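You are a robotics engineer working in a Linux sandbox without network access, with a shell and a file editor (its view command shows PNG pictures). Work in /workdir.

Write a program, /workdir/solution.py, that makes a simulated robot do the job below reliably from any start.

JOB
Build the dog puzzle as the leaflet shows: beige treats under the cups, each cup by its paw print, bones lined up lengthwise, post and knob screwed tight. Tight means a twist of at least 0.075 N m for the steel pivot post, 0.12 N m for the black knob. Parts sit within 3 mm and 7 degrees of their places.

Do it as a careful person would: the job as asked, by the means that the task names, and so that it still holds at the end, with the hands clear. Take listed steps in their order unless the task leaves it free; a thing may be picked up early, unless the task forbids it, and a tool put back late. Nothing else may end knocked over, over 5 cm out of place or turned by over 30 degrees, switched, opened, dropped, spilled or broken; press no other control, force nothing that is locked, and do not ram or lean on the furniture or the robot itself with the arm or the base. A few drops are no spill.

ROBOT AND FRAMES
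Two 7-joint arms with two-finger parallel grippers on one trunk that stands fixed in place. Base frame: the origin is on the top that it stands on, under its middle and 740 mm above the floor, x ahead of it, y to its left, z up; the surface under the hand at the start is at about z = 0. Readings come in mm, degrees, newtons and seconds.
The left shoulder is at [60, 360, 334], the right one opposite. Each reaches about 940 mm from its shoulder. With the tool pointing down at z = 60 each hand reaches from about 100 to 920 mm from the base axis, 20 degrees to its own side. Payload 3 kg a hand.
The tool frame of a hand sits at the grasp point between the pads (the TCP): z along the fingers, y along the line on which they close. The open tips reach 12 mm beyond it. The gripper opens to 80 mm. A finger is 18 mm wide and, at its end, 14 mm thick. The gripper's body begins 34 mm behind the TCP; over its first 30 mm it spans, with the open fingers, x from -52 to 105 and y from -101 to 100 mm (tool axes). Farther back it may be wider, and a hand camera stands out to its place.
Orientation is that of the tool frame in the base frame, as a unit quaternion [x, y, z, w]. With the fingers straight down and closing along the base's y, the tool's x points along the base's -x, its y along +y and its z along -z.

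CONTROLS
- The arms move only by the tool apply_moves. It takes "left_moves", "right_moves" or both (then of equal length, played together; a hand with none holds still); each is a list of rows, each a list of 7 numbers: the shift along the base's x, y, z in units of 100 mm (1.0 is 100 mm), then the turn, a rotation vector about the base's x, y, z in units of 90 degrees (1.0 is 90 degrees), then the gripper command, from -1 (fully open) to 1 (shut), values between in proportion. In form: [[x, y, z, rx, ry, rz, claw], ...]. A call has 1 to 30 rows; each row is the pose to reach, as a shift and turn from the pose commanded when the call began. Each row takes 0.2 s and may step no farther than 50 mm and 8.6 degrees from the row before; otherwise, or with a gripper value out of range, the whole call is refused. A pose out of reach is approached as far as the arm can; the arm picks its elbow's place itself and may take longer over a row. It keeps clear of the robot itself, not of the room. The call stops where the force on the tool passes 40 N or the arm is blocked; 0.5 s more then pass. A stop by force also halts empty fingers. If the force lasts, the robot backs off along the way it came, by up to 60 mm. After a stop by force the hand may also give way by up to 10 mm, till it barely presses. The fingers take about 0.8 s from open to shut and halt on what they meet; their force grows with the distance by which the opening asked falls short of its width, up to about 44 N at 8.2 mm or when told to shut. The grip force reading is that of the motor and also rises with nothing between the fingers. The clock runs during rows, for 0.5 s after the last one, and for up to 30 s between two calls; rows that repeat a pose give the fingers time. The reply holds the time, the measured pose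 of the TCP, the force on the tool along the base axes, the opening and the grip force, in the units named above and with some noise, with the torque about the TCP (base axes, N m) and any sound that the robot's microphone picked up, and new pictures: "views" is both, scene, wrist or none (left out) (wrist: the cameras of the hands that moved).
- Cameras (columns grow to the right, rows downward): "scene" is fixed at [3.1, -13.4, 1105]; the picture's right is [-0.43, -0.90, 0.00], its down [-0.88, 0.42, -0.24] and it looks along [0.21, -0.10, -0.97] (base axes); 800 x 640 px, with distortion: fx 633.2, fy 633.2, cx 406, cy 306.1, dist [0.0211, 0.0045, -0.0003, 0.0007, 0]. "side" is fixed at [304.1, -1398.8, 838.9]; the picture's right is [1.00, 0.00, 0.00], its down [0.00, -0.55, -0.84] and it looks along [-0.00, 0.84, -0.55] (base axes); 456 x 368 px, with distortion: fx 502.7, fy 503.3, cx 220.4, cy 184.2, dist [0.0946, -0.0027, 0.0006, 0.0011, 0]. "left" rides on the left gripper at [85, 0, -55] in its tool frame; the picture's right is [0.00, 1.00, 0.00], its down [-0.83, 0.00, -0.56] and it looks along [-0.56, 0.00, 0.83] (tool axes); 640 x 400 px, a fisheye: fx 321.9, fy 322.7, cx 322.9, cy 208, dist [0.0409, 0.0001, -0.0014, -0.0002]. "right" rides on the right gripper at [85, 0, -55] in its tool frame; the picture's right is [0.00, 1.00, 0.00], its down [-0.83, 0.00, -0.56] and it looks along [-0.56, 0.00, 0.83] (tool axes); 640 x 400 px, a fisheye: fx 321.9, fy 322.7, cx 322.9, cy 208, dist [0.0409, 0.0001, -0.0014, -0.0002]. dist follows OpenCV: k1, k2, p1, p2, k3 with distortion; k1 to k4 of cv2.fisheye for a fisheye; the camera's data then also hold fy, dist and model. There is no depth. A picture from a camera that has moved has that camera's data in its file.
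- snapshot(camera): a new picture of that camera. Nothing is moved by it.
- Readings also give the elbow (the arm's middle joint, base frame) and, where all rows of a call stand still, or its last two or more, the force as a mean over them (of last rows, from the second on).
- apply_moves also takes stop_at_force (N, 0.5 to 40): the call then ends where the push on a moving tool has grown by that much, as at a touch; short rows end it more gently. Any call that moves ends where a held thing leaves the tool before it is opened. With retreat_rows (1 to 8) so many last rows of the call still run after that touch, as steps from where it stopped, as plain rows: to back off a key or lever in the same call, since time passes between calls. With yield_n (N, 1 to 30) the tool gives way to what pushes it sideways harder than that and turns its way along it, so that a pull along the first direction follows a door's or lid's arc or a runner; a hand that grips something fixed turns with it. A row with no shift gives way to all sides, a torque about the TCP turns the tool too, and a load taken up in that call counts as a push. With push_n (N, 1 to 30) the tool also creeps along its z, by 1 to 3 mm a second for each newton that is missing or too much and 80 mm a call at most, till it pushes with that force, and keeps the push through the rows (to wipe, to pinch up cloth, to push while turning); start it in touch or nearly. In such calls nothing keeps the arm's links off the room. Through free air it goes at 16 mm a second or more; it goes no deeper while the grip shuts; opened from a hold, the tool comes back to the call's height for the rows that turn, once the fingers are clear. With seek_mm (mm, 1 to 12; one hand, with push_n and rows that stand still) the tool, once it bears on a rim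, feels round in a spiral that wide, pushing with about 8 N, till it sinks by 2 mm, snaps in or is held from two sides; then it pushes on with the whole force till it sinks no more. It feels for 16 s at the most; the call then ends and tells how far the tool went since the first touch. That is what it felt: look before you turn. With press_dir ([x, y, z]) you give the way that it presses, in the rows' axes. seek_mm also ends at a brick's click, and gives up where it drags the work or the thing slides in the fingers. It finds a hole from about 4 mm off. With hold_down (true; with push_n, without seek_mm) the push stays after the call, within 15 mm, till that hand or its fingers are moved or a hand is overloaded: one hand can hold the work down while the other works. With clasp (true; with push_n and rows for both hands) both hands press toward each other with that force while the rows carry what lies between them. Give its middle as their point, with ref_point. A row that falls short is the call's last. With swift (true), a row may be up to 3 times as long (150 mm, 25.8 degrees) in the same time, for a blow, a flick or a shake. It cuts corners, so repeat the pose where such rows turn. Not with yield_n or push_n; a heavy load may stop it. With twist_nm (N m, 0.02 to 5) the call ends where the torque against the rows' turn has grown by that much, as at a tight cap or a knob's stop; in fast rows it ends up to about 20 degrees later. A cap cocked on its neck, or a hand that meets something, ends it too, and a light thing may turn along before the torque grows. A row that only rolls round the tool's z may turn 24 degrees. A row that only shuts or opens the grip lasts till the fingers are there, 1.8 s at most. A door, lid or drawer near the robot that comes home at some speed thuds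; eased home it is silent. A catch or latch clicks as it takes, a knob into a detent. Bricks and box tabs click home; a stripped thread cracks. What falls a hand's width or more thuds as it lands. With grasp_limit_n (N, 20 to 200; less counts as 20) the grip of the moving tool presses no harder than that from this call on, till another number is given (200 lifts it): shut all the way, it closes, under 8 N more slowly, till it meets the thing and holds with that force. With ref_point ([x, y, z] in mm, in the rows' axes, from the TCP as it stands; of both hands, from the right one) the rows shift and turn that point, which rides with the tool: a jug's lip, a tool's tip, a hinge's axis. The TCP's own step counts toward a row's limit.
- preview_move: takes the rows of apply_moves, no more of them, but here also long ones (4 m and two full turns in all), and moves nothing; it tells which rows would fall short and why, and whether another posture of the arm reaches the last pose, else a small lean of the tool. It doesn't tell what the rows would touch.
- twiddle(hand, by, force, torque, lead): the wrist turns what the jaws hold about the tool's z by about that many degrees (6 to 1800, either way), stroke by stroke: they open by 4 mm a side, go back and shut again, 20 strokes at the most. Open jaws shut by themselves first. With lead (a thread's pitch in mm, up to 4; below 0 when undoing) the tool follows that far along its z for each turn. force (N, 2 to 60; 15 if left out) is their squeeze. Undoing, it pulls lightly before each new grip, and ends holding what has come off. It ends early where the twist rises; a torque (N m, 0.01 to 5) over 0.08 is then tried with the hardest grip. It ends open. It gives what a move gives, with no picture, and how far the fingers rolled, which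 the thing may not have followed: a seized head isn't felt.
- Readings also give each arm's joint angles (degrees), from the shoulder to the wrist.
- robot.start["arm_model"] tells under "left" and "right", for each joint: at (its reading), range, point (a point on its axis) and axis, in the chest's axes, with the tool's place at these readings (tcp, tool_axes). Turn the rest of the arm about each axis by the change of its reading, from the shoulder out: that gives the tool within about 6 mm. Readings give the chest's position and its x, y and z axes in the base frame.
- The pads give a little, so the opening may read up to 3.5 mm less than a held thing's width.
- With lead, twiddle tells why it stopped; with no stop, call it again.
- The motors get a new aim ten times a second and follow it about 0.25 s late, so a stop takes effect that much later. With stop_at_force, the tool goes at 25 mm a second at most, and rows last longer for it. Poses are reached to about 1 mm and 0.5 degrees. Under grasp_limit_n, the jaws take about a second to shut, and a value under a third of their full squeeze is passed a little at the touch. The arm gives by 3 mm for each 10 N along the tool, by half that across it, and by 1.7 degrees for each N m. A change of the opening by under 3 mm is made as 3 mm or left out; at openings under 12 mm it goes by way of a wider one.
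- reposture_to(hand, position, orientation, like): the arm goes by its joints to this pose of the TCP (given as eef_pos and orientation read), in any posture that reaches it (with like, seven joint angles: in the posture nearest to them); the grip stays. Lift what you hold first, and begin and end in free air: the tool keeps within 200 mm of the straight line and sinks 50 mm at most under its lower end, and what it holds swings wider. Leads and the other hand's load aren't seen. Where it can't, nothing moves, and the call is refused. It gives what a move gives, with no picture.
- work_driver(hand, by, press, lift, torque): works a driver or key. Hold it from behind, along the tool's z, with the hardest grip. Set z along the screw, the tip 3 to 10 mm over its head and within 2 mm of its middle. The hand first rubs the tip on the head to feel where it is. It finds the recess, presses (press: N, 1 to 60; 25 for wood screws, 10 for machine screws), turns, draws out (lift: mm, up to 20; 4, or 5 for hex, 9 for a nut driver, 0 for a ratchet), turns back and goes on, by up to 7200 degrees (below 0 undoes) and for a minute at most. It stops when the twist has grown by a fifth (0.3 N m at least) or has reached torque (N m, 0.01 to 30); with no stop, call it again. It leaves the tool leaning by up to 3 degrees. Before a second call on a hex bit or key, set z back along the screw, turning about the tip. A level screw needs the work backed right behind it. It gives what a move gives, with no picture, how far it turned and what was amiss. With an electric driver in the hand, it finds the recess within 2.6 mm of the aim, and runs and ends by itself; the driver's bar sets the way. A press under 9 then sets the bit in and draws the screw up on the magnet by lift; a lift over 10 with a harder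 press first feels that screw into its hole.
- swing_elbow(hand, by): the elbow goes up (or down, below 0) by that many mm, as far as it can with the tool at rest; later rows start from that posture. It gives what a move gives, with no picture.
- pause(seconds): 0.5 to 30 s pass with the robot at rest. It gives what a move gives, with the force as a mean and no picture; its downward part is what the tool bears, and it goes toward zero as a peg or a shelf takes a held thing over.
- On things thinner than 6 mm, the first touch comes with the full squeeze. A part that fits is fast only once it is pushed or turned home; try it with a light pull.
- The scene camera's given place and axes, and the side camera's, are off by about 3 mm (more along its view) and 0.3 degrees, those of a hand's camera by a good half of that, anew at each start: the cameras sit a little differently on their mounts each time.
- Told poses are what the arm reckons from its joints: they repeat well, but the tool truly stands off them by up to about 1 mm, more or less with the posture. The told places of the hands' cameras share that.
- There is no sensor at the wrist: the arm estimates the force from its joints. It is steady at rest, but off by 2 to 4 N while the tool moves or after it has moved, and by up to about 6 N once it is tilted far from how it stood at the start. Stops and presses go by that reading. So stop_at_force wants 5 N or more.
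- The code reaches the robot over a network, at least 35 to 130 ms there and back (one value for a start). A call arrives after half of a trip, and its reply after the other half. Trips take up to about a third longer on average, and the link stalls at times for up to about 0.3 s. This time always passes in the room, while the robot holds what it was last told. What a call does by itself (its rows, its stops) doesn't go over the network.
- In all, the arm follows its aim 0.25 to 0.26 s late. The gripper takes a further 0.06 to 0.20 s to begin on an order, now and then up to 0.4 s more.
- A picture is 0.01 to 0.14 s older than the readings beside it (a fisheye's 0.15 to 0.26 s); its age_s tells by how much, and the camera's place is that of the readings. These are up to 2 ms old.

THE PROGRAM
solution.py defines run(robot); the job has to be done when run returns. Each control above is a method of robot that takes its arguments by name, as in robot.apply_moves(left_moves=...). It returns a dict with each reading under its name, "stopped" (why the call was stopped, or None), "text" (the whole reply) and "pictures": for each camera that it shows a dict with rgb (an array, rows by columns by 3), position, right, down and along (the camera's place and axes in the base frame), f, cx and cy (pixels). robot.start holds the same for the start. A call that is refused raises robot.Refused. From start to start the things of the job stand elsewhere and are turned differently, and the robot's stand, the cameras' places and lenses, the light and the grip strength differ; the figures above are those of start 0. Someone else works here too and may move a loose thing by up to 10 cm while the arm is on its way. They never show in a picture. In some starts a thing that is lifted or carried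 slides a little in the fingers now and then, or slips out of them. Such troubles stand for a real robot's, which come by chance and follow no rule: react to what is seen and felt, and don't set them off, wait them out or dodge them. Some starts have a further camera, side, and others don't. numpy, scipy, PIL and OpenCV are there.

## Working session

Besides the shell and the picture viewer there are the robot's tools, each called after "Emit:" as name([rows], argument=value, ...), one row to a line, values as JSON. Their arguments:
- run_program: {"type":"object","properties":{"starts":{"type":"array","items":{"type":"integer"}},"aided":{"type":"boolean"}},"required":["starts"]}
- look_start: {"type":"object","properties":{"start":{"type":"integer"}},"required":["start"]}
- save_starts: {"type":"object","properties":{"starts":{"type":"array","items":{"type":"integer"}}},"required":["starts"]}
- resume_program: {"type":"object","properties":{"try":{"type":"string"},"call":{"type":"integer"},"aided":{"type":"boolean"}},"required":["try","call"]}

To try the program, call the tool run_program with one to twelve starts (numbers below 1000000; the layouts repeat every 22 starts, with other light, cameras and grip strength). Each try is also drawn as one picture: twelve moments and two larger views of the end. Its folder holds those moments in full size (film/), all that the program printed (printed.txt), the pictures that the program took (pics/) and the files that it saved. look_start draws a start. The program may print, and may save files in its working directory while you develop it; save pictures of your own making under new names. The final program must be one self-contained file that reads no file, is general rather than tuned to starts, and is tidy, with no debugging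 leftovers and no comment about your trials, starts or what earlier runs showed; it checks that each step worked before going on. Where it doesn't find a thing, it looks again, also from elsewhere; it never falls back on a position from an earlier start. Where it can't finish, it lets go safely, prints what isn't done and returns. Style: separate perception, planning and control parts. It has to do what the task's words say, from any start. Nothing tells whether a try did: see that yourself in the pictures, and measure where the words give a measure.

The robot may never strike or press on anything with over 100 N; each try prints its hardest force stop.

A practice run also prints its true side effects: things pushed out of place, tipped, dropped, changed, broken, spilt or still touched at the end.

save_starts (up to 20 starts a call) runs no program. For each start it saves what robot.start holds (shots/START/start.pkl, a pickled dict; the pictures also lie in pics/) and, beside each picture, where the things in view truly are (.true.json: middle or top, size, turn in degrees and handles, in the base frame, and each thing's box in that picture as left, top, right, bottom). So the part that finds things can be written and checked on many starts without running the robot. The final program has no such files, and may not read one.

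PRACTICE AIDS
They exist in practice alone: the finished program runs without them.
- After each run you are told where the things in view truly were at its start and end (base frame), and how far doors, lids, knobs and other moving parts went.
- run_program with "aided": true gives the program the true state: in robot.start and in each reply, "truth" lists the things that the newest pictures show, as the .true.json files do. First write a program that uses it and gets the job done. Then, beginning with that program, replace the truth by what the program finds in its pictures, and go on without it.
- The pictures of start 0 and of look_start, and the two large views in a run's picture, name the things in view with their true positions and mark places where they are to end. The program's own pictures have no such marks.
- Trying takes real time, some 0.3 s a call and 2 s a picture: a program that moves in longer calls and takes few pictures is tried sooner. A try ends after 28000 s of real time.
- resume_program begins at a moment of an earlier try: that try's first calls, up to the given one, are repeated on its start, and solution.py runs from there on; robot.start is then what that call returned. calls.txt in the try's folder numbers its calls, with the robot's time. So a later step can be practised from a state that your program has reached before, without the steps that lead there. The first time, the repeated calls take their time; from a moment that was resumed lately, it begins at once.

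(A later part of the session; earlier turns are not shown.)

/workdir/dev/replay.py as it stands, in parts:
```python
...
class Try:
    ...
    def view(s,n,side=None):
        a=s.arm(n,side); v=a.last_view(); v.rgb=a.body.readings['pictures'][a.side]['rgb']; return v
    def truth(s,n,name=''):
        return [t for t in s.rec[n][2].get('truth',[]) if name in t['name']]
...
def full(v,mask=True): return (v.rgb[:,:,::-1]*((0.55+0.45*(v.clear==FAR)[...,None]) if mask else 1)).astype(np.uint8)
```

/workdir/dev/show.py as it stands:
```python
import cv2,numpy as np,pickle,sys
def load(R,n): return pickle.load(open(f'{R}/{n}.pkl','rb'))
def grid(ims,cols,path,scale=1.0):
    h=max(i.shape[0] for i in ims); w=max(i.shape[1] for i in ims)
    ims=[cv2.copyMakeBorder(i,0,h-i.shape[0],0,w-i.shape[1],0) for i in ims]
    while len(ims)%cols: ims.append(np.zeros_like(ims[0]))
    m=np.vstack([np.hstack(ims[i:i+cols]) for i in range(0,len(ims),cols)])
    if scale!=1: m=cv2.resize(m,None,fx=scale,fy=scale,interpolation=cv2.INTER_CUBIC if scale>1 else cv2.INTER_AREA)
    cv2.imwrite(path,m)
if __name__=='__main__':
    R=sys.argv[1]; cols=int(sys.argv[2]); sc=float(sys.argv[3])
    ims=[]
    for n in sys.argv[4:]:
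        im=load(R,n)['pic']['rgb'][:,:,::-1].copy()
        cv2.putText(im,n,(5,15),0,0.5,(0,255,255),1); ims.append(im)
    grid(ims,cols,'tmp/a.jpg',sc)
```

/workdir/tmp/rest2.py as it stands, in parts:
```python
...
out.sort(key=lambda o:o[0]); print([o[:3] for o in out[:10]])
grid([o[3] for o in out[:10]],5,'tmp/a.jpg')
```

```bash
cd /workdir && cp -r src tmp/src_v5 && cat dev/sum.py && python3 dev/sum.py 029 | cut -c1-220 | head -90; python3 dev/acc.py 029
```

```text
"""Short summary of tries: odd lines of the log only."""
import sys,glob,re,os
for R in sys.argv[1:]:
  for d in sorted(glob.glob(f'/workdir/runs/{R}*')):
    if not os.path.exists(d+'/log.txt'): print('==',d,'no log'); continue
    L=open(d+'/log.txt').read().split('\n'); print('==',os.path.basename(d)); step=''; out=[]
    for l in L:
        w=l.split(); num=lambda t:[float(x) for x in re.findall(r'-?\d+\.\d+',t)]
        if len(w)<3 or not l.startswith('#'): continue
        k=w[2]; v=num(l); odd=False
        if k=='STEP': step=l.split('STEP')[1]; continue
        if k=='calib': odd=len(v)>6 and v[6]<.9
        elif k=='plan': odd=v[3]>25 or 'direct' not in l; l=re.sub(r'Grip\(width=[^,]*, ','(',l).replace('offset','o').replace('pitch','p').replace('side','s').replace('skew','k')
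        elif k=='seen': odd=v[3]<.4 or v[4]>5 or 'True' in l
        elif k=='bottom': odd=v[3]<.55
        elif k=='held': odd=max(map(abs,v[:3]))>2.2 or max(map(abs,v[3:6]))>2 or v[6]<.35
        elif k=='base': odd=max(map(abs,v[:3]))>1.8 or abs(v[3])>1 or v[4]<.7
        elif k=='lower': odd=abs(v[0])>2.5
        elif k=='rest': odd=max(map(abs,v[:2]))>2.6 or abs(v[2])>2.8 or abs(v[3])>2 or v[4]<.55
        elif k=='post': odd=v[3]>2.5 or v[-1]<.55
        elif k=='grip': odd=False
        elif k=='twiddle': odd=w[3]=='True'; l=' '.join(w[:5])+' '+str(v[1:4])
        elif k=='no': odd=False
        else: odd=True
        if odd: out.append(f'{step[:12]:12}|'+l[:170])
    print('\n'.join(out[:int(os.environ.get('N',30))]+(['...']+out[-2:] if len(out)>int(os.environ.get('N',30)) else [])))
== 029_start12
 0 beige tre|#23 t80    pv: right hand would fall short: row 1 (row 1: the arm would meet the robot's body; short by 22.0 mm and 0.0 degrees; no clear posture reaches the last pose fr
 0 beige tre|#41 t117 rest beige treat [-0.8 -0.1 1.6] 0.00 0.51 1.00
 1 beige tre|#52 t145 SWING [-19.6 0.1 19.6 -0.1 0.5 0.2 -0.7] [41.2 2.4 -2.0 -9.7 38.2 3.2 23.4] 2.40
 3 beige tre|#76 t190 plan yellow cup [468.8 283.8 0.0] right 12.79 90.00 (p=30, o=0, s=0.0, k=0.0) [60.5 44.5 -3.8 90.9 45.6 25.3 -70.1] 165.00 [187.4 324.8 24.0]
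 3 beige tre|#86 t218 rake [175.2 328.0 0.0] 0.58 [187.6 324.3 72.4] [192.7 266.7 50.9] 0.00
 3 beige tre|#95 t234 held [0.7 0.3 -7.1] [0.1 2.7 0.0] 0.57 0.90 20.60
 7 green cup|#163 t358 SWING [18.8 0.0 -18.7 -0.0 1.0 0.0 -0.8] [-40.5 9.2 -2.6 -8.5 1.7 -4.5 -37.0] 2.60
 8 post     |#198 t508 twiddle True 341.00 [304.8, 189.9, 102.1]
 8 post     |#199 t550 twiddle True 159.00 [304.7, 189.5, 103.2]
 8 post     |#202 t554 rest post [-1.0 -0.2 -2.6] 0.00 0.50 1.00
 10 orange b|#226 t605 bottom [156.3 -69.8 -1.4] 0.54 0.65 [-9.0 0.4 19.0]
 11 brown tr|#253 t652 rest brown treat [-2.7 -1.6 1.3] 0.00 0.47 1.00
 16 white bo|#336 t797 held [0.6 0.6 -6.5] [-0.1 -0.0 -0.2] 0.76 0.71 33.30
 18 knob    |#378 t1043 twiddle True 675.00 [305.0, 189.6, 133.5]
 18 knob    |#379 t1057 twiddle True 9.00 [305.1, 189.6, 133.7]
 18 knob    |#385 t1065 END real 1067.53 cpu 127.23
== 029_start19
 0 beige tre|#35 t90 rest beige treat [2.4 2.7 3.1] 0.00 0.82 1.00
 2 beige tre|#64 t147 base board [-1.9 0.0 -0.0] -0.28 0.90 0.74
 3 beige tre|#85 t188 rest beige treat [-1.4 -0.4 1.9] 0.00 0.54 1.00
 4 red cup  |#97 t212 base board [1.9 1.0 -0.6] 0.20 0.92 0.61
 8 post     |#169 t427 twiddle True 345.00 [285.3, -189.7, 100.0]
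 8 post     |#170 t438 twiddle True 2.00 [285.5, -189.4, 99.9]
 8 post     |#173 t442 rest post [-1.6 -1.9 -6.3] 0.00 0.68 1.00
 10 orange b|#190 t473 plan orange bone [202.7 -478.9 0.0] left 33.87 51.38 (p=-38, o=57.0, s=0.0, k=0.0) [74.7 58.9 -1.6 68.4 52.3 41.2 88.3] -45.00 [495.0 135.2 0.0]
 10 orange b|#192 t482 plan orange bone [200.2 -478.7 0.0] right 36.06 -128.97 (p=-45, o=57.0, s=0.0, k=0.0) [21.3 59.9 -86.8 166.9 75.1 103.9 -13.0] -45.00 [495.0 135.2 0.0]
 15 brown tr|#311 t712 rest brown treat [-1.0 1.2 3.0] 0.00 0.71 1.00
 17 collar  |#345 t778 rest collar [0.3 -2.4 -3.7] 0.00 0.76 1.00
 18 knob    |#370 t982 twiddle True 672.00 [285.6, -188.9, 133.5]
 18 knob    |#371 t995 twiddle True 2.00 [285.4, -188.7, 133.3]
 18 knob    |#377 t1005 END real 971.02 cpu 88.05
== 029_start4
 0 beige tre|#37 t107 rest beige treat [-0.9 -0.0 1.8] 0.00 0.51 1.00
 2 beige tre|#55 t144 plan beige treat [149.0 476.3 0.0] left 45.70 -110.00 (p=13, o=-6, s=np.float64(0.0), k=0.0) [-15.8 11.1 -49.1 162.0 -157.7 -25.5 -16.6] -90.69 direct
 3 beige tre|#74 t186 plan yellow cup [424.0 359.3 0.0] right 11.03 120.00 (p=30, o=0, s=0.0, k=0.0) [60.2 56.1 -1.4 67.6 38.1 47.2 -84.6] 180.00 [199.8 378.0 24.0]
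 3 beige tre|#87 t220 rake [187.8 376.8 0.0] 0.62 [200.4 378.4 72.5] [255.0 377.7 51.0] 0.00
 3 beige tre|#100 t244 plan beige treat [250.4 377.8 0.0] right 27.43 -120.00 (p=8, o=0.0, s=0.0, k=0.0) [57.6 69.8 36.9 50.0 -33.3 76.6 -154.1] 179.27 direct
 4 red cup  |#130 t308 lower True 4.93 [0.5 -0.4 4.9] [0.2 -1.0 1.0]
 4 red cup  |#131 t325 seek [-5.2 -0.7 2.7]
 4 red cup  |#135 t330 base board [-2.1 0.3 0.1] -0.76 0.96 0.46
 5 blue cup |#144 t353 SWING [-28.3 -0.1 28.2 0.2 -0.4 -0.2 0.3] [62.9 4.7 1.1 -8.9 7.3 3.8 5.7] 3.70
 8 post     |#194 t448 post [451.7 56.0 5.9] 0.63 [450.9 55.5 89.9] 0.10
 8 post     |#195 t452 PRINT the right hand was held up on its way down
 8 post     |#203 t462 post [442.7 75.9 5.5] 1.87 [445.5 75.8 89.4] 0.33
 8 post     |#204 t467 bottom [442.7 75.9 5.5] 0.51 0.72 [2.1 0.0 84.8]
 8 post     |#209 t475 held [10.3 0.1 -1.3] [-0.0 -5.5 -0.0] 0.86 1.00 11.90
 8 post     |#212 t480 lower True 5.66 [0.3 0.1 5.7] [0.7 -0.4 1.7]
 8 post     |#213 t497 seek [-1.4 -0.0 4.5]
 8 post     |#214 t498 lower True 4.36 [-2.3 -0.4 4.4] [1.1 -1.2 0.8]
 8 post     |#215 t508    stopped: stopped in row 3 (right hand): it sank and bears again, or is held from two sides; the commanded pose is now the measured one
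 8 post     |#215 t508 seek [0.4 -1.7 -4.1]
 8 post     |#216 t509 lower False -4.14 [0.4 -1.7 -4.1] [1.7 0.9 -2.4]
 8 post     |#220 t600 twiddle True 347.00 [257.2, 179.7, 102.1]
 8 post     |#221 t612 twiddle True 2.00 [257.0, 179.2, 102.0]
 8 post     |#224 t616 base board [2.0 -1.7 0.2] -0.25 0.94 0.55
 8 post     |#224 t616 rest post [0.7 0.7 -2.5] 0.00 0.44 1.00
 12 brown tr|#282 t718 REFUSED reposture_to it found no way there; nothing moved
 12 brown tr|#284 t720 REFUSED reposture_to it found no way there; nothing moved
 14 brown tr|#326 t796 rest brown treat [1.7 -2.9 2.9] 0.00 0.82 1.00
 15 brown tr|#343 t828 rest brown treat [0.2 0.8 0.3] 0.00 0.46 1.00
 18 knob    |#394 t1082 twiddle True 22.00 [257.3, 179.0, 135.3]
 18 knob    |#395 t1094 twiddle True 2.00 [257.2, 179.0, 135.3]
...
 18 knob    |#395 t1094 twiddle True 2.00 [257.2, 179.0, 135.3]
 18 knob    |#401 t1102 END real 1151.03 cpu 127.99
== 029_start9
 3 beige tre|#71 t172 plan yellow cup [463.9 346.1 0.0] right 11.87 60.00 (p=36, o=0, s=0.0, k=0.0) [60.0 51.8 0.2 85.5 -1.5 6.7 1.4] -164.96 [189.8 379.1 30.0]
 3 beige tre|#83 t216 rake [164.7 386.5 0.0] 0.68 [194.1 363.0 75.5] [207.6 398.4 55.5] 20.00
 3 beige tre|#88 t221 TILTED yellow hiding cup [184.0 369.0 48.0] 20 -126.00
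 3 beige tre|#89 t222 TILTED yellow hiding cup [185.0 369.0 39.0] 20 -126.00
 3 beige tre|#90 t226 TILTED yellow hiding cup [204.0 406.0 34.0] 20 -126.00
 4 red cup  |#126 t296 SWING [-21.1 0.1 20.9 -0.1 -0.1 0.2 0.1] [45.7 -3.5 0.9 2.0 -0.4 1.4 -17.8] 2.50
 8 post     |#195 t430 bottom [450.4 76.3 4.5] 0.40 0.74 [-1.8 0.0 85.4]
 8 post     |#200 t437 base board [1.9 -0.4 0.4] -0.08 0.97 0.57
 8 post     |#207 t528 twiddle True 344.00 [284.8, 187.1, 102.0]
 8 post     |#208 t540 twiddle True 1.00 [284.9, 186.9, 102.0]
 8 post     |#211 t544 rest post [-0.1 -0.3 -2.7] 0.00 0.54 1.00
 12 brown tr|#273 t670 REFUSED reposture_to it found no way there; nothing moved
 12 brown tr|#275 t672 REFUSED reposture_to it found no way there; nothing moved
 15 brown tr|#335 t783 rest brown treat [-0.6 -0.3 -1.1] 0.00 0.44 1.00
 17 collar  |#368 t843 rest collar [1.1 1.6 -3.4] 0.00 0.78 1.00
 18 knob    |#370 t847 seen [426.3 19.3 0.0] 0.29 0.87 False
 18 knob    |#385 t1025 twiddle True 677.00 [284.5, 186.5, 134.3]
 18 knob    |#386 t1037 twiddle True 2.00 [284.5, 186.5, 134.3]
 18 knob    |#392 t1046 END real 1053.96 cpu 139.18
029_start12 bei 1.4 0.0 1.0 1.0 | cup 2.0 0.0 0.0 1.0 | bro 1.0 2.0 1.0 0.0 | bon 1.0 0.0 0.0
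029_start19 bei 0.8 1.2 1.2 0.3 | cup 0.8 1.5 1.2 0.8 | bro 1.0 0.5 0.5 0.5 | bon 0.0 1.0 0.0
029_start4 bei 1.3 2.3 1.6 0.5 | cup 2.3 1.3 0.6 0.5 | bro 0.8 1.6 0.2 1.1 | bon 1.0 1.0 1.0
029_start9 bei 2.6 1.0 0.3 2.0 | cup 1.2 1.6 0.3 0.5 | bro 0.8 0.7 1.0 0.8 | bon 0.0 0.0 1.4
```

View /workdir/runs/029_start9/film.png

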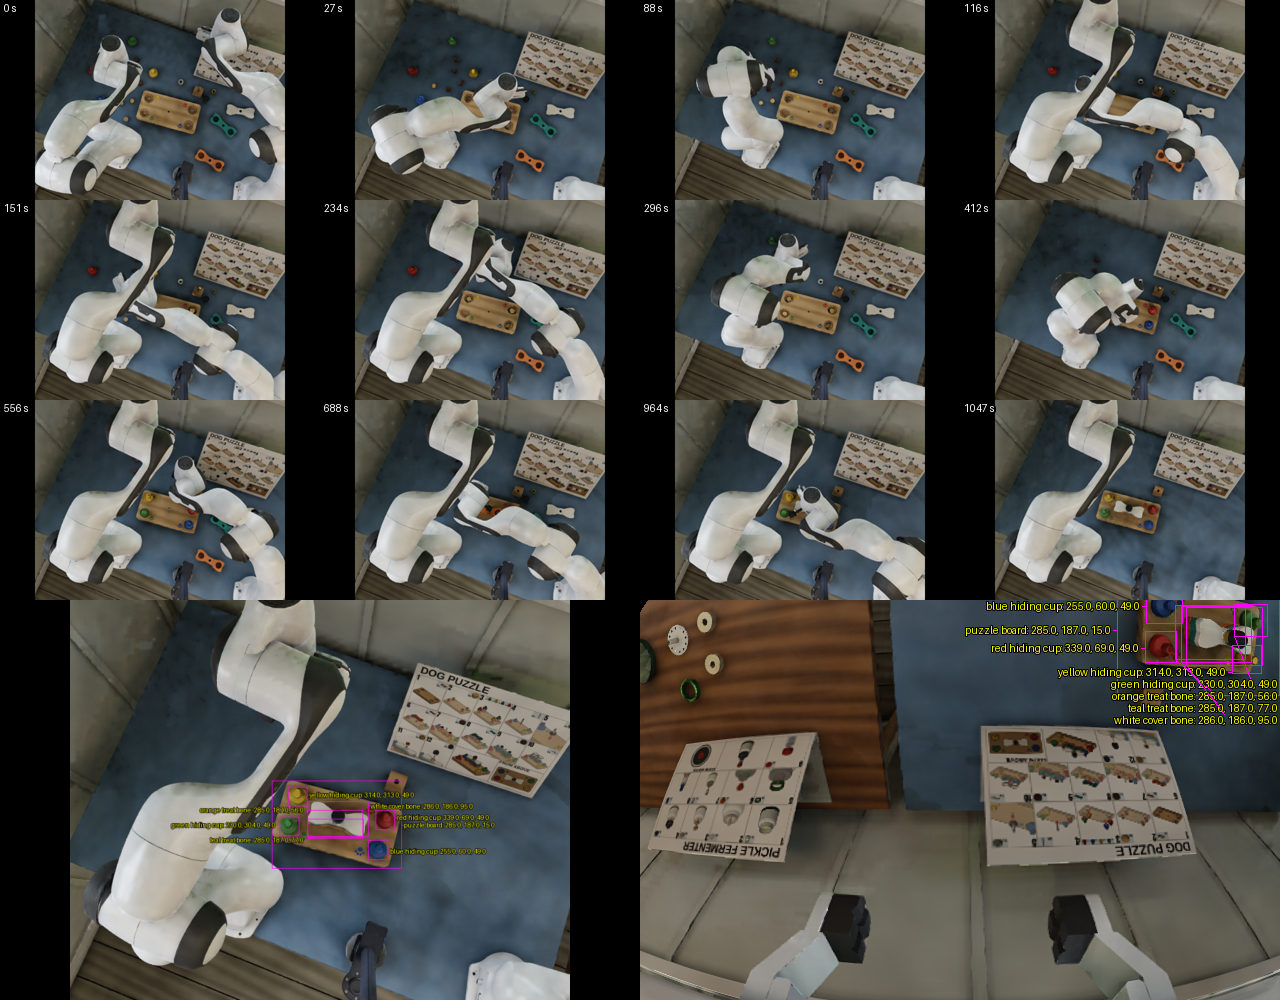

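```bash
cd /workdir && grep -A22 "STEP 8 " runs/029_start12/log.txt | cut -c1-330; echo; grep -A34 "STEP 8 " runs/029_start4/log.txt | cut -c1-260; cat dev/replay.py | head -70; cat dev/calls.py
```

```text
#179 t385 STEP 8 post
#179 t385 plan post [448.7 74.5 6.2] right 2.99 15.44 Grip(width=12, pitch=0, offset=0.0, side=0.0, skew=0.0) [48.2 18.7 -0.0 120.0 -0.0 41.3 32.7] 30.15 direct
#182 t394 seen [448.7 74.5 6.2] 1.00 0.00 False
#185 t397 post [448.7 75.9 4.6] 0.48 [448.1 75.5 88.6] 0.57
#186 t401 bottom [448.7 75.9 4.6] 0.63 0.72 [-0.6 0.1 85.3]
#187 t403 grip 11.90 41.90
#191 t409 held [1.1 0.2 1.4] [-0.2 -0.3 -0.0] 0.75 0.94 11.90
#191 t409 base board [-0.5 0.5 -0.2] 0.04 0.96 0.68
#194 t415 lower True 0.06 [-0.4 -0.3 0.1] [-0.2 -2.5 0.6]
#197 t465 twiddle False 720.00 None [304.8 190.5 103.3] 14.48 [67.5 28.3 -1.4 115.9 0.3 35.8 51.5]
#198 t508 twiddle True 341.00 the twist at the wrist rose to the torque asked for [304.8 189.9 102.1] 71.70 [57.6 28.6 8.5 116.1 -6.9 35.3 -1.1]
#199 t550 twiddle True 159.00 the twist at the wrist rose to the torque asked for [304.7 189.5 103.2] -170.60 [44.2 30.4 22.0 115.6 -18.8 37.2 -110.7]
#202 t554 base board [0.1 -0.7 -0.2] -0.27 0.98 0.63
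#202 t554 rest post [-1.0 -0.2 -2.6] 0.00 0.50 1.00
#202 t554 STEP 9 spacer
#202 t554 plan spacer [163.2 169.9 0.0] right 0.66 165.00 Grip(width=32, pitch=0, offset=0.0, side=0.0, skew=0.0) [79.0 22.3 0.0 129.2 -0.0 28.5 -86.0] 164.92 direct
#205 t559 seen [163.6 169.9 0.0] 0.67 0.39 False
#207 t563 bottom [163.6 170.1 -0.0] 0.78 1.00 [-0.0 -0.3 14.9]
#208 t565 grip 30.40 42.00
#213 t572 held [1.2 -0.4 -0.4] [0.1 -0.0 -0.0] 0.91 0.77 30.40
#213 t572 base board [0.1 0.2 -0.1] -0.07 1.00 0.61
#216 t579 lower False 0.27 [-0.1 -0.3 0.3] [1.5 -0.5 1.5]
#219 t583 base board [0.1 0.2 -0.1] -0.03 0.99 0.62

#188 t438 STEP 8 post
#188 t438 plan post [450.0 54.5 6.2] right 3.07 -14.21 Grip(width=12, pitch=0, offset=0.0, side=0.0, skew=0.0) [46.7 16.9 0.0 123.0 -0.1 40.1 61.0] -1.43 direct
#191 t445 seen [450.0 54.5 6.2] 1.00 0.00 False
#194 t448 post [451.7 56.0 5.9] 0.63 [450.9 55.5 89.9] 0.10
#195 t452 PRINT the right hand was held up on its way down
#198 t456 plan post [443.8 75.0 6.2] right 0.33 -14.87 Grip(width=12, pitch=0, offset=0.0, side=0.0, skew=0.0) [48.6 18.4 0.0 120.6 -0.1 41.0 63.5] -1.43 direct
#200 t459 seen [442.0 74.7 6.2] 1.00 1.83 False
#203 t462 post [442.7 75.9 5.5] 1.87 [445.5 75.8 89.4] 0.33
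#204 t467 bottom [442.7 75.9 5.5] 0.51 0.72 [2.1 0.0 84.8]
#205 t468 grip 11.90 29.30
#209 t475 held [10.3 0.1 -1.3] [-0.0 -5.5 -0.0] 0.86 1.00 11.90
#209 t475 base board [0.4 -1.0 0.4] 0.00 0.94 0.73
#212 t480 lower True 5.66 [0.3 0.1 5.7] [0.7 -0.4 1.7]
#213 t497 seek [-1.4 -0.0 4.5]
#214 t498 lower True 4.36 [-2.3 -0.4 4.4] [1.1 -1.2 0.8]
#215 t508    stopped: stopped in row 3 (right hand): it sank and bears again, or is held from two sides; the commanded pose is now the measured one
#215 t508 seek [0.4 -1.7 -4.1]
#216 t509 lower False -4.14 [0.4 -1.7 -4.1] [1.7 0.9 -2.4]
#219 t559 twiddle False 720.00 None [256.4 179.1 103.3] -2.06 [73.7 24.7 -3.6 122.2 2.4 33.2 70.6]
#220 t600 twiddle True 347.00 the twist at the wrist rose to the torque asked for [257.2 179.7 102.1] 57.64 [63.7 25.1 6.1 122.0 -4.7 33.2 15.5]
#221 t612 twiddle True 2.00 the twist at the wrist rose to the torque asked for [257.0 179.2 102.0] 41.33 [66.3 24.9 3.5 122.1 -2.8 33.1 30.6]
#224 t616 base board [2.0 -1.7 0.2] -0.25 0.94 0.55
#224 t616 rest post [0.7 0.7 -2.5] 0.00 0.44 1.00
#224 t616 STEP 9 spacer
#224 t616 plan spacer [449.1 282.5 0.0] right 1.24 75.00 Grip(width=32, pitch=0, offset=0.0, side=0.0, skew=0.0) [58.8 53.6 -0.0 72.2 -0.0 54.1 -16.2] 43.33 direct
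#226 t620 seen [449.2 282.6 0.0] 0.72 0.10 False
#228 t624 bottom [449.3 282.7 0.0] 0.80 1.00 [0.1 -0.2 15.3]
#229 t626 grip 30.80 29.10
#234 t633 held [0.1 -0.3 0.3] [0.1 -0.4 -0.0] 0.69 0.75 30.80
#234 t633 base board [-0.0 -0.3 0.0] 0.01 0.99 0.48
#237 t640 lower False -0.04 [-0.3 0.0 -0.0] [0.8 -1.1 -0.6]
#240 t643 base board [0.2 0.1 0.3] 0.01 0.97 0.52
#240 t643 rest spacer [0.7 0.2 -0.9] 0.00 0.62 1.00
#240 t643 STEP 10 orange bone
#240 t643 plan orange bone [210.8 -105.5 0.0] right 7.21 80.25 Grip(width=34, pitch=-24, offset=0.0, side=0.0, skew=0.0) [59.4 0.2 2.7 159.3 -10.5 43.9 -9.0] 88.34 direct
"""Offline access to a try: rec(R)[n] = (name, kwargs, reply) of call n; view(R,n,side) builds a View."""
import sys,glob,pickle,os,re; sys.path.insert(0,'/workdir/dev'); sys.path.insert(0,'/workdir')
import numpy as np, cv2
src=open('/workdir/tmp/core.py').read()
def note(*a): print(*[np.round(v,2) if isinstance(v,(np.ndarray,float)) else v for v in a])
exec(src)
from show import grid
np.set_printoptions(precision=2,suppress=True,linewidth=190)
class Try:
    def __init__(s,R):
        s.R=glob.glob(f'/workdir/runs/{R}*')[0]; s.rec=pickle.load(open(s.R+'/rec.pkl','rb')); s.log=open(s.R+'/log.txt').read().split('\n')
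        s.files={}; cnt={}
        fs={c:sorted(glob.glob(f'{s.R}/pics/*_{c}.png'),key=lambda f:int(os.path.basename(f).split('_')[0])) for c in('left','right','scene','side')}
        for n,(name,kw,rep) in enumerate(s.rec):
            if isinstance(rep,dict):
                for c in rep.get('pictures',{}):
                    k=cnt.get(c,0); cnt[c]=k+1
                    if k<len(fs[c]): s.files[n,c]=fs[c][k]
        s.mount={}; s.cast={}
        for l in s.log:
            m=re.search(r'calib (\w+) \[([^\]]*)\]',l)
            if m: s.mount[m[1]]=np.array(m[2].split(),float)
    def reply(s,n):
        rep=dict(s.rec[n][2]); rep['pictures']={c:dict(p,rgb=cv2.imread(s.files[n,c])[:,:,::-1].copy()) for c,p in rep.get('pictures',{}).items()}
        return rep
    def robot(s):
        class Rb: start=s.rec[0][2]; Refused=KeyError
        return Rb
    def body(s,n):
        b=Body(s.robot()); b.readings=s.reply(n)
        for a in b.arms: a.aim=a.pose; a.mount=s.mount.get(a.side,NO_MOUNT_ERROR)
        return b
    def arm(s,n,side=None):
        b=s.body(n); side=side or [c for c in b.readings['pictures'] if c in('left','right')][0]
        a=b.arms[side=='right']
        if side not in s.cast:
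            k=min(k for k,c in s.files if c==side and k>0); a0=s.body(k).arms[side=='right']; s.cast[side]=a0.last_view().cast
        a.cast=s.cast[side]; return a
    def view(s,n,side=None):
        a=s.arm(n,side); v=a.last_view(); v.rgb=a.body.readings['pictures'][a.side]['rgb']; return v
    def truth(s,n,name=''):
        return [t for t in s.rec[n][2].get('truth',[]) if name in t['name']]
    def calls(s,pat): return [int(l.split()[0][1:]) for l in s.log if re.search(pat,l) and l.startswith('#')]
def crop(v,pts,size=400,m=12,marks=None,mask=False):
    uv=v.project(pts); uv=np.clip(uv,0,(639,399))
    lo=np.maximum(uv.min(0).astype(int)-m,0); hi=uv.max(0).astype(int)+m
    S=size/max(hi-lo); rgb=v.rgb.astype(np.float32)
    if mask: rgb=rgb*(0.6+0.4*(v.clear==FAR)[...,None])
    im=cv2.resize(rgb[lo[1]:hi[1],lo[0]:hi[0],::-1],None,fx=S,fy=S,interpolation=cv2.INTER_CUBIC)
    im=np.clip(im*min(3,235/np.percentile(im,99.5)),0,255).astype(np.uint8)
    for k,mk in enumerate(marks or []):
        for p in (v.project(mk)-lo+.5)*S-.5: cv2.circle(im,(int(round(p[0])),int(round(p[1]))),1,[(255,0,255),(0,255,0),(255,255,0)][k],-1)
    return im
def edges_of(v,shape,pose): return carry(pose,v.visible_edges(shape,pose)[0][:,:3])
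def full(v,mask=True): return (v.rgb[:,:,::-1]*((0.55+0.45*(v.clear==FAR)[...,None]) if mask else 1)).astype(np.uint8)
"""python3 dev/calls.py TRY first last [side]: the calls in short."""
import sys; sys.path.insert(0,'dev')
from replay import *
T=Try(sys.argv[1])
for n in range(int(sys.argv[2]),int(sys.argv[3])+1):
    name,kw,rep=T.rec[n]
    side=kw.get('hand') or ('left' if 'left_moves' in kw else 'right')
    if not isinstance(rep,dict): print(n,'REFUSED',side,np.round(kw['position']),np.round(kw['like'])); continue
    if name=='preview_move': print(n,'pv',rep['text'][:110]); continue
    p=frame(rep[side+'_eef_pos'],Rotation.from_quat(rep[side+'_orientation']).as_rotvec(degrees=True))
    b=[t for t in rep.get('truth') or [] if 'board' in t['name']]
    print(n,name[:5],side[0],origin(p).round(1),f'h{heading(p):.0f} p{pitch_of(p):.0f}',np.round(rep[side+'_joint angles']).astype(int),'w',rep[side+'_gripper_width'],'F',rep[side+'_wrist_force'],(rep.get('stopped') or '')[17:75],re.findall(r'out of reach[^\n]*',rep['text'])[:1] or '',b and (b[0]['centre'][:2],b[0]['yaw']) or '')
```

```bash
cd /workdir && cat > tmp/q.py <<'E'
import sys; sys.path.insert(0,'dev')
from replay import *
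T=Try('029_start12')
for n in (197,198,199,378,379): print(n, T.rec[n][2]['text'][:900].replace('\n',' | '),'\n')
print(T.rec[199][2].keys())
E
python3 tmp/q.py; ls runs/029_start12; cat runs/029_start12/printed.txt | head
```

```text
197 time_s: 464.9 | left_eef_pos: [400.0, 329.6, 600.6] | left_orientation: [0.001, 1.0, 0.002, 0.0] | left_wrist_force: [0.2, -2.3, 1.3] | left_mean force: [0.26, -2.19, 1.26] | left_torque: [0.3, -0.09, -0.04] | left_gripper_width: 31.8 | left_finger_force: 0.1 | left_joint angles: [4.6, -33.1, 0.4, 110.6, 0.0, 102.5, 4.9] | left_elbow: [-43.0, 367.8, 644.0] | right_eef_pos: [304.8, 190.5, 103.3] | right_orientation: [-0.126, 0.992, -0.002, 0.004] | right_wrist_force: [1.2, 0.2, -1.0] | right_mean force: [1.13, 0.17, -1.54] | right_torque: [-0.06, 0.08, -0.08] | right_gripper_width: 19.7 | right_finger_force: 0.0 | right_joint angles: [67.5, 28.3, -1.4, 115.9, 0.3, 35.8, 51.5] | right_elbow: [147.1, -155.0, 572.9] | chest position: [0.1, 0.0, 333.9] | chest axes: [[1.0, 0.0, 0.0], [0.0, 1.0, 0.0], [0.0, 0.0, 1.0]] | head pan, tilt: [18.2, 64.8] | fingers rolled: 720.0 | strokes: 5 

198 time_s: 507.8 | left_eef_pos: [400.0, 329.6, 600.6] | left_orientation: [0.001, 1.0, 0.002, 0.0] | left_wrist_force: [0.2, -1.9, 1.0] | left_mean force: [0.29, -1.94, 0.85] | left_torque: [0.29, 0.02, 0.01] | left_gripper_width: 31.8 | left_finger_force: 0.0 | left_joint angles: [4.6, -33.1, 0.4, 110.6, 0.0, 102.5, 4.9] | left_elbow: [-43.0, 367.8, 644.0] | right_eef_pos: [304.8, 189.9, 102.1] | right_orientation: [-0.586, 0.811, 0.002, 0.003] | right_wrist_force: [0.3, 0.5, 0.5] | right_mean force: [0.35, 0.52, 0.5] | right_torque: [0.07, 0.06, -0.07] | right_gripper_width: 20.1 | right_finger_force: 0.1 | right_joint angles: [57.6, 28.6, 8.5, 116.1, -6.9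, 35.3, -1.1] | right_elbow: [169.0, -165.2, 571.9] | chest position: [0.1, 0.0, 333.9] | chest axes: [[1.0, 0.0, 0.0], [0.0, 1.0, 0.0], [0.0, 0.0, 1.0]] | head pan, tilt: [18.2, 64.8] | fingers rolled: 341.0 | strokes: 5 | stopped: the twist at the wrist rose to the torque asked for 

199 time_s: 550.0 | left_eef_pos: [400.0, 329.6, 600.6] | left_orientation: [0.001, 1.0, 0.002, 0.0] | left_wrist_force: [0.5, -2.1, 0.9] | left_mean force: [0.4, -2.13, 1.11] | left_torque: [0.28, 0.02, 0.01] | left_gripper_width: 31.8 | left_finger_force: 0.1 | left_joint angles: [4.6, -33.1, 0.4, 110.6, 0.0, 102.5, 4.9] | left_elbow: [-43.0, 367.8, 644.0] | right_eef_pos: [304.7, 189.5, 103.2] | right_orientation: [0.997, 0.082, 0.003, 0.0] | right_wrist_force: [0.6, -0.2, 0.9] | right_mean force: [0.51, -0.29, 0.88] | right_torque: [0.11, 0.05, -0.12] | right_gripper_width: 19.9 | right_finger_force: 0.1 | right_joint angles: [44.2, 30.4, 22.0, 115.6, -18.8, 37.2, -110.7] | right_elbow: [200.0, -180.0, 567.8] | chest position: [0.1, 0.0, 333.9] | chest axes: [[1.0, 0.0, 0.0], [0.0, 1.0, 0.0], [0.0, 0.0, 1.0]] | head pan, tilt: [18.2, 64.8] | fingers rolled: 159.0 | strokes: 6 | stopped: the twist at the wrist rose to the torque asked  

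378 time_s: 1043.0 | left_eef_pos: [400.0, 329.7, 599.8] | left_orientation: [0.0, 1.0, -0.002, -0.001] | left_wrist_force: [0.4, 1.0, 1.9] | left_mean force: [0.48, 0.81, 2.06] | left_torque: [-0.23, -0.07, 0.16] | left_gripper_width: 33.5 | left_finger_force: 0.1 | left_joint angles: [4.8, -33.2, 0.1, 110.8, 0.2, 102.5, 5.0] | left_elbow: [-43.9, 368.9, 644.1] | right_eef_pos: [305.0, 189.6, 133.5] | right_orientation: [-0.482, 0.876, 0.0, -0.006] | right_wrist_force: [1.5, -0.4, 0.1] | right_mean force: [1.51, -0.46, 0.1] | right_torque: [0.13, 0.21, -0.02] | right_gripper_width: 51.0 | right_finger_force: 0.1 | right_joint angles: [57.8, 25.2, 8.3, 115.6, -4.8, 40.1, 11.4] | right_elbow: [161.0, -176.8, 585.1] | chest position: [0.1, 0.0, 333.9] | chest axes: [[1.0, 0.0, 0.0], [0.0, 1.0, 0.0], [0.0, 0.0, 1.0]] | head pan, tilt: [18.2, 64.8] | fingers rolled: 675.0 | strokes: 6 | stopped: the twist at the wrist rose to the torque asked 

379 time_s: 1056.6 | left_eef_pos: [400.0, 329.7, 599.8] | left_orientation: [0.0, 1.0, -0.002, -0.001] | left_wrist_force: [0.3, 0.8, 2.3] | left_mean force: [0.41, 0.7, 2.26] | left_torque: [-0.23, -0.08, 0.15] | left_gripper_width: 33.5 | left_finger_force: 0.1 | left_joint angles: [4.8, -33.2, 0.1, 110.8, 0.2, 102.5, 5.0] | left_elbow: [-43.9, 368.9, 644.1] | right_eef_pos: [305.1, 189.6, 133.7] | right_orientation: [-0.409, 0.912, -0.002, -0.003] | right_wrist_force: [0.9, -1.5, 0.3] | right_mean force: [0.88, -1.48, 0.39] | right_torque: [0.19, 0.1, -0.15] | right_gripper_width: 52.5 | right_finger_force: 0.1 | right_joint angles: [59.2, 25.1, 6.9, 115.7, -4.4, 39.9, 20.6] | right_elbow: [158.0, -176.0, 585.9] | chest position: [0.1, 0.0, 333.9] | chest axes: [[1.0, 0.0, 0.0], [0.0, 1.0, 0.0], [0.0, 0.0, 1.0]] | head pan, tilt: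 [18.2, 64.8] | fingers rolled: 9.0 | strokes: 2 | stopped: the twist at the wrist rose to the torque asked 

dict_keys(['stopped', 'text', 'time_s', 'left_eef_pos', 'left_orientation', 'left_wrist_force', 'left_mean force', 'left_torque', 'left_gripper_width', 'left_finger_force', 'left_joint angles', 'left_elbow', 'right_eef_pos', 'right_orientation', 'right_wrist_force', 'right_mean force', 'right_torque', 'right_gripper_width', 'right_finger_force', 'right_joint angles', 'right_elbow', 'chest position', 'chest axes', 'head pan, tilt', 'fingers rolled', 'strokes', 'truth', 'pictures'])
calls.txt
check.pkl
film
film.png
log.txt
pics
printed.txt
rec.pkl
solution.py
```

```bash
cd /workdir && python3 dev/calls.py 029_start4 189 218 | cut -c1-200; cat > tmp/q.py <<'E'
import sys; sys.path.insert(0,'dev')
from replay import *
T=Try('029_start4')
ims=[]
for n in range(189,212):
    if (n,'right') in T.files:
        v=T.view(n,'right'); im=full(v,False).copy(); cv2.putText(im,str(n),(10,30),0,1,(0,255,255),2); ims.append(im)
        print(n,[(t['name'],t['centre'],t.get('tilt')) for t in T.truth(n) if 'post' in t['name'] or 'block' in t['name']])
grid(ims,3,'tmp/a.jpg')
E
python3 tmp/q.py
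```

```text
189 repos l [399.3 330.1 600. ] h0 p-0 [  5 -33   0 111   0 102   5] w 32.0 F [0.6, 0.0, -0.5]   ([255.0, 181.0], 88.0)
190 repos r [450.   54.5 165.1] h-14 p-0 [ 46  17   1 123   0  40  61] w 32.0 F [1.0, -0.3, 0.1]   ([255.0, 181.0], 88.0)
191 apply r [450.   54.4 165. ] h-14 p-0 [ 46  17   1 123   0  40  61] w 26.0 F [0.9, -0.2, 0.1]   ([255.0, 181.0], 88.0)
192 pv every row is in reach
193 apply r [467.7 122.  174.9] h-14 p-0 [ 48  25   2 108  -1  47  65] w 26.0 F [0.7, -0.8, -0.2]   ([255.0, 181.0], 88.0)
194 apply r [450.1  54.1 165.3] h-14 p-0 [ 45  17   2 123   0  40  61] w 26.0 F [-0.2, -0.5, 0.6]   ([255.0, 181.0], 88.0)
195 apply r [451.2  56.2 127.3] h-14 p-0 [ 45  21   2 123  -1  35  61] w 26.0 F [0.8, -0.7, 1.0]  (right hand): the force on the tool changed by as much as  ([255.0, 181.0], 88.0)
196 apply r [450.3  56.  127.6] h-14 p0 [ 46  21   1 123  -1  35  62] w 36.0 F [1.1, -1.2, 1.5]   ([255.0, 181.0], 88.0)
197 apply r [450.5  55.6 199.8] h-14 p0 [ 45  13   2 122  -1  44  62] w 36.0 F [-0.3, -0.8, -0.1]   ([255.0, 181.0], 88.0)
198 apply r [450.5  55.7 199.7] h-14 p0 [ 45  13   2 122  -1  44  62] w 36.0 F [-0.4, -0.5, 0.1]   ([255.0, 181.0], 88.0)
199 repos r [444.4  74.8 165.8] h-15 p0 [ 46  18   2 121  -2  41  64] w 36.0 F [0.2, -0.5, 0.8]   ([255.0, 181.0], 88.0)
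200 apply r [444.2  74.7 165.6] h-15 p0 [ 46  18   2 121  -2  41  64] w 26.0 F [0.2, -0.6, 0.6]   ([255.0, 181.0], 88.0)
201 pv every row is in reach
202 apply r [461.7 142.7 175.5] h-15 p-0 [ 48  27   3 106  -2  48  67] w 26.0 F [0.7, -1.3, -0.9]   ([255.0, 181.0], 88.0)
203 apply r [444.1  74.1 165.2] h-15 p-0 [ 46  18   3 121  -1  40  64] w 26.0 F [-0.2, -0.7, -0.1]   ([255.0, 181.0], 88.0)
204 apply r [445.   75.8  90.3] h-15 p-0 [ 48  27   0 120   0  33  64] w 26.0 F [0.4, -0.1, 0.8]   ([255.0, 181.0], 88.0)
205 apply r [445.   75.8  90.3] h-15 p-0 [ 48  27   0 120   0  33  64] w 11.9 F [0.5, -0.1, 1.0]   ([255.0, 181.0], 88.0)
206 apply r [445.2  75.6 120.2] h-15 p-0 [ 48  24   0 120   0  36  64] w 11.9 F [1.1, 0.3, -0.8]   ([255.0, 181.0], 88.0)
207 apply r [445.5  75.5 164.8] h-15 p-0 [ 48  19   1 120   0  42  64] w 11.9 F [0.3, -0.2, -0.9]   ([255.0, 181.0], 88.0)
208 repos r [256.2 181.5 180. ] h-1 p0 [ 69  16   2 121  -1  42  72] w 11.9 F [0.7, -0.9, -0.6]   ([255.0, 181.0], 88.0)
209 apply r [254.4 181.8 181. ] h-1 p0 [ 69  16   2 121  -1  42  72] w 11.9 F [0.8, -0.7, -0.8]   ([255.0, 181.0], 88.0)
210 pv every row is in reach
211 apply r [253.2 180.5 123.8] h-1 p-4 [ 66  23   4 121   4  37  68] w 11.9 F [0.7, -0.6, -0.1]   ([255.0, 181.0], 88.0)
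212 apply r [253.2 180.7 114.2] h-1 p-4 [ 66  24   4 121   4  36  68] w 11.9 F [0.7, -0.4, 1.7] (right hand): the force on the tool changed by as much as   ([255.0, 181.0], 88.0)
213 apply r [251.5 180.6 113. ] h-2 p-4 [ 66  24   4 121   3  36  69] w 11.7 F [2.9, -4.5, 11.0]   ([255.0, 181.0], 88.0)
214 apply r [250.6 180.2 112.9] h-2 p-4 [ 66  24   4 122   3  36  69] w 11.7 F [1.1, -1.2, 0.8] (right hand): the force on the tool changed by as much as   ([255.0, 181.0], 88.0)
215 apply r [253.3 178.9 104.4] h-1 p-4 [ 65  25   4 122   3  34  68] w 12.1 F [1.3, -0.3, 1.1] (right hand): it sank and bears again, or is held from two  ([257.0, 179.0], 88.0)
216 apply r [253.3 178.9 104.4] h-1 p-4 [ 65  25   4 122   3  34  68] w 12.1 F [1.7, 0.9, -2.4]   ([257.0, 179.0], 88.0)
217 apply r [253.  179.2 105.5] h-1 p-4 [ 65  24   4 122   3  34  68] w 20.1 F [1.0, -1.1, 0.2]   ([257.0, 179.0], 88.0)
218 apply r [255.2 180.3 105.3] h-1 p-0 [ 68  24   2 122  -1  34  72] w 20.1 F [0.5, -1.6, -0.6]   ([257.0, 179.0], 88.0)
191 []
193 []
195 []
198 []
200 []
202 []
204 []
209 []
```

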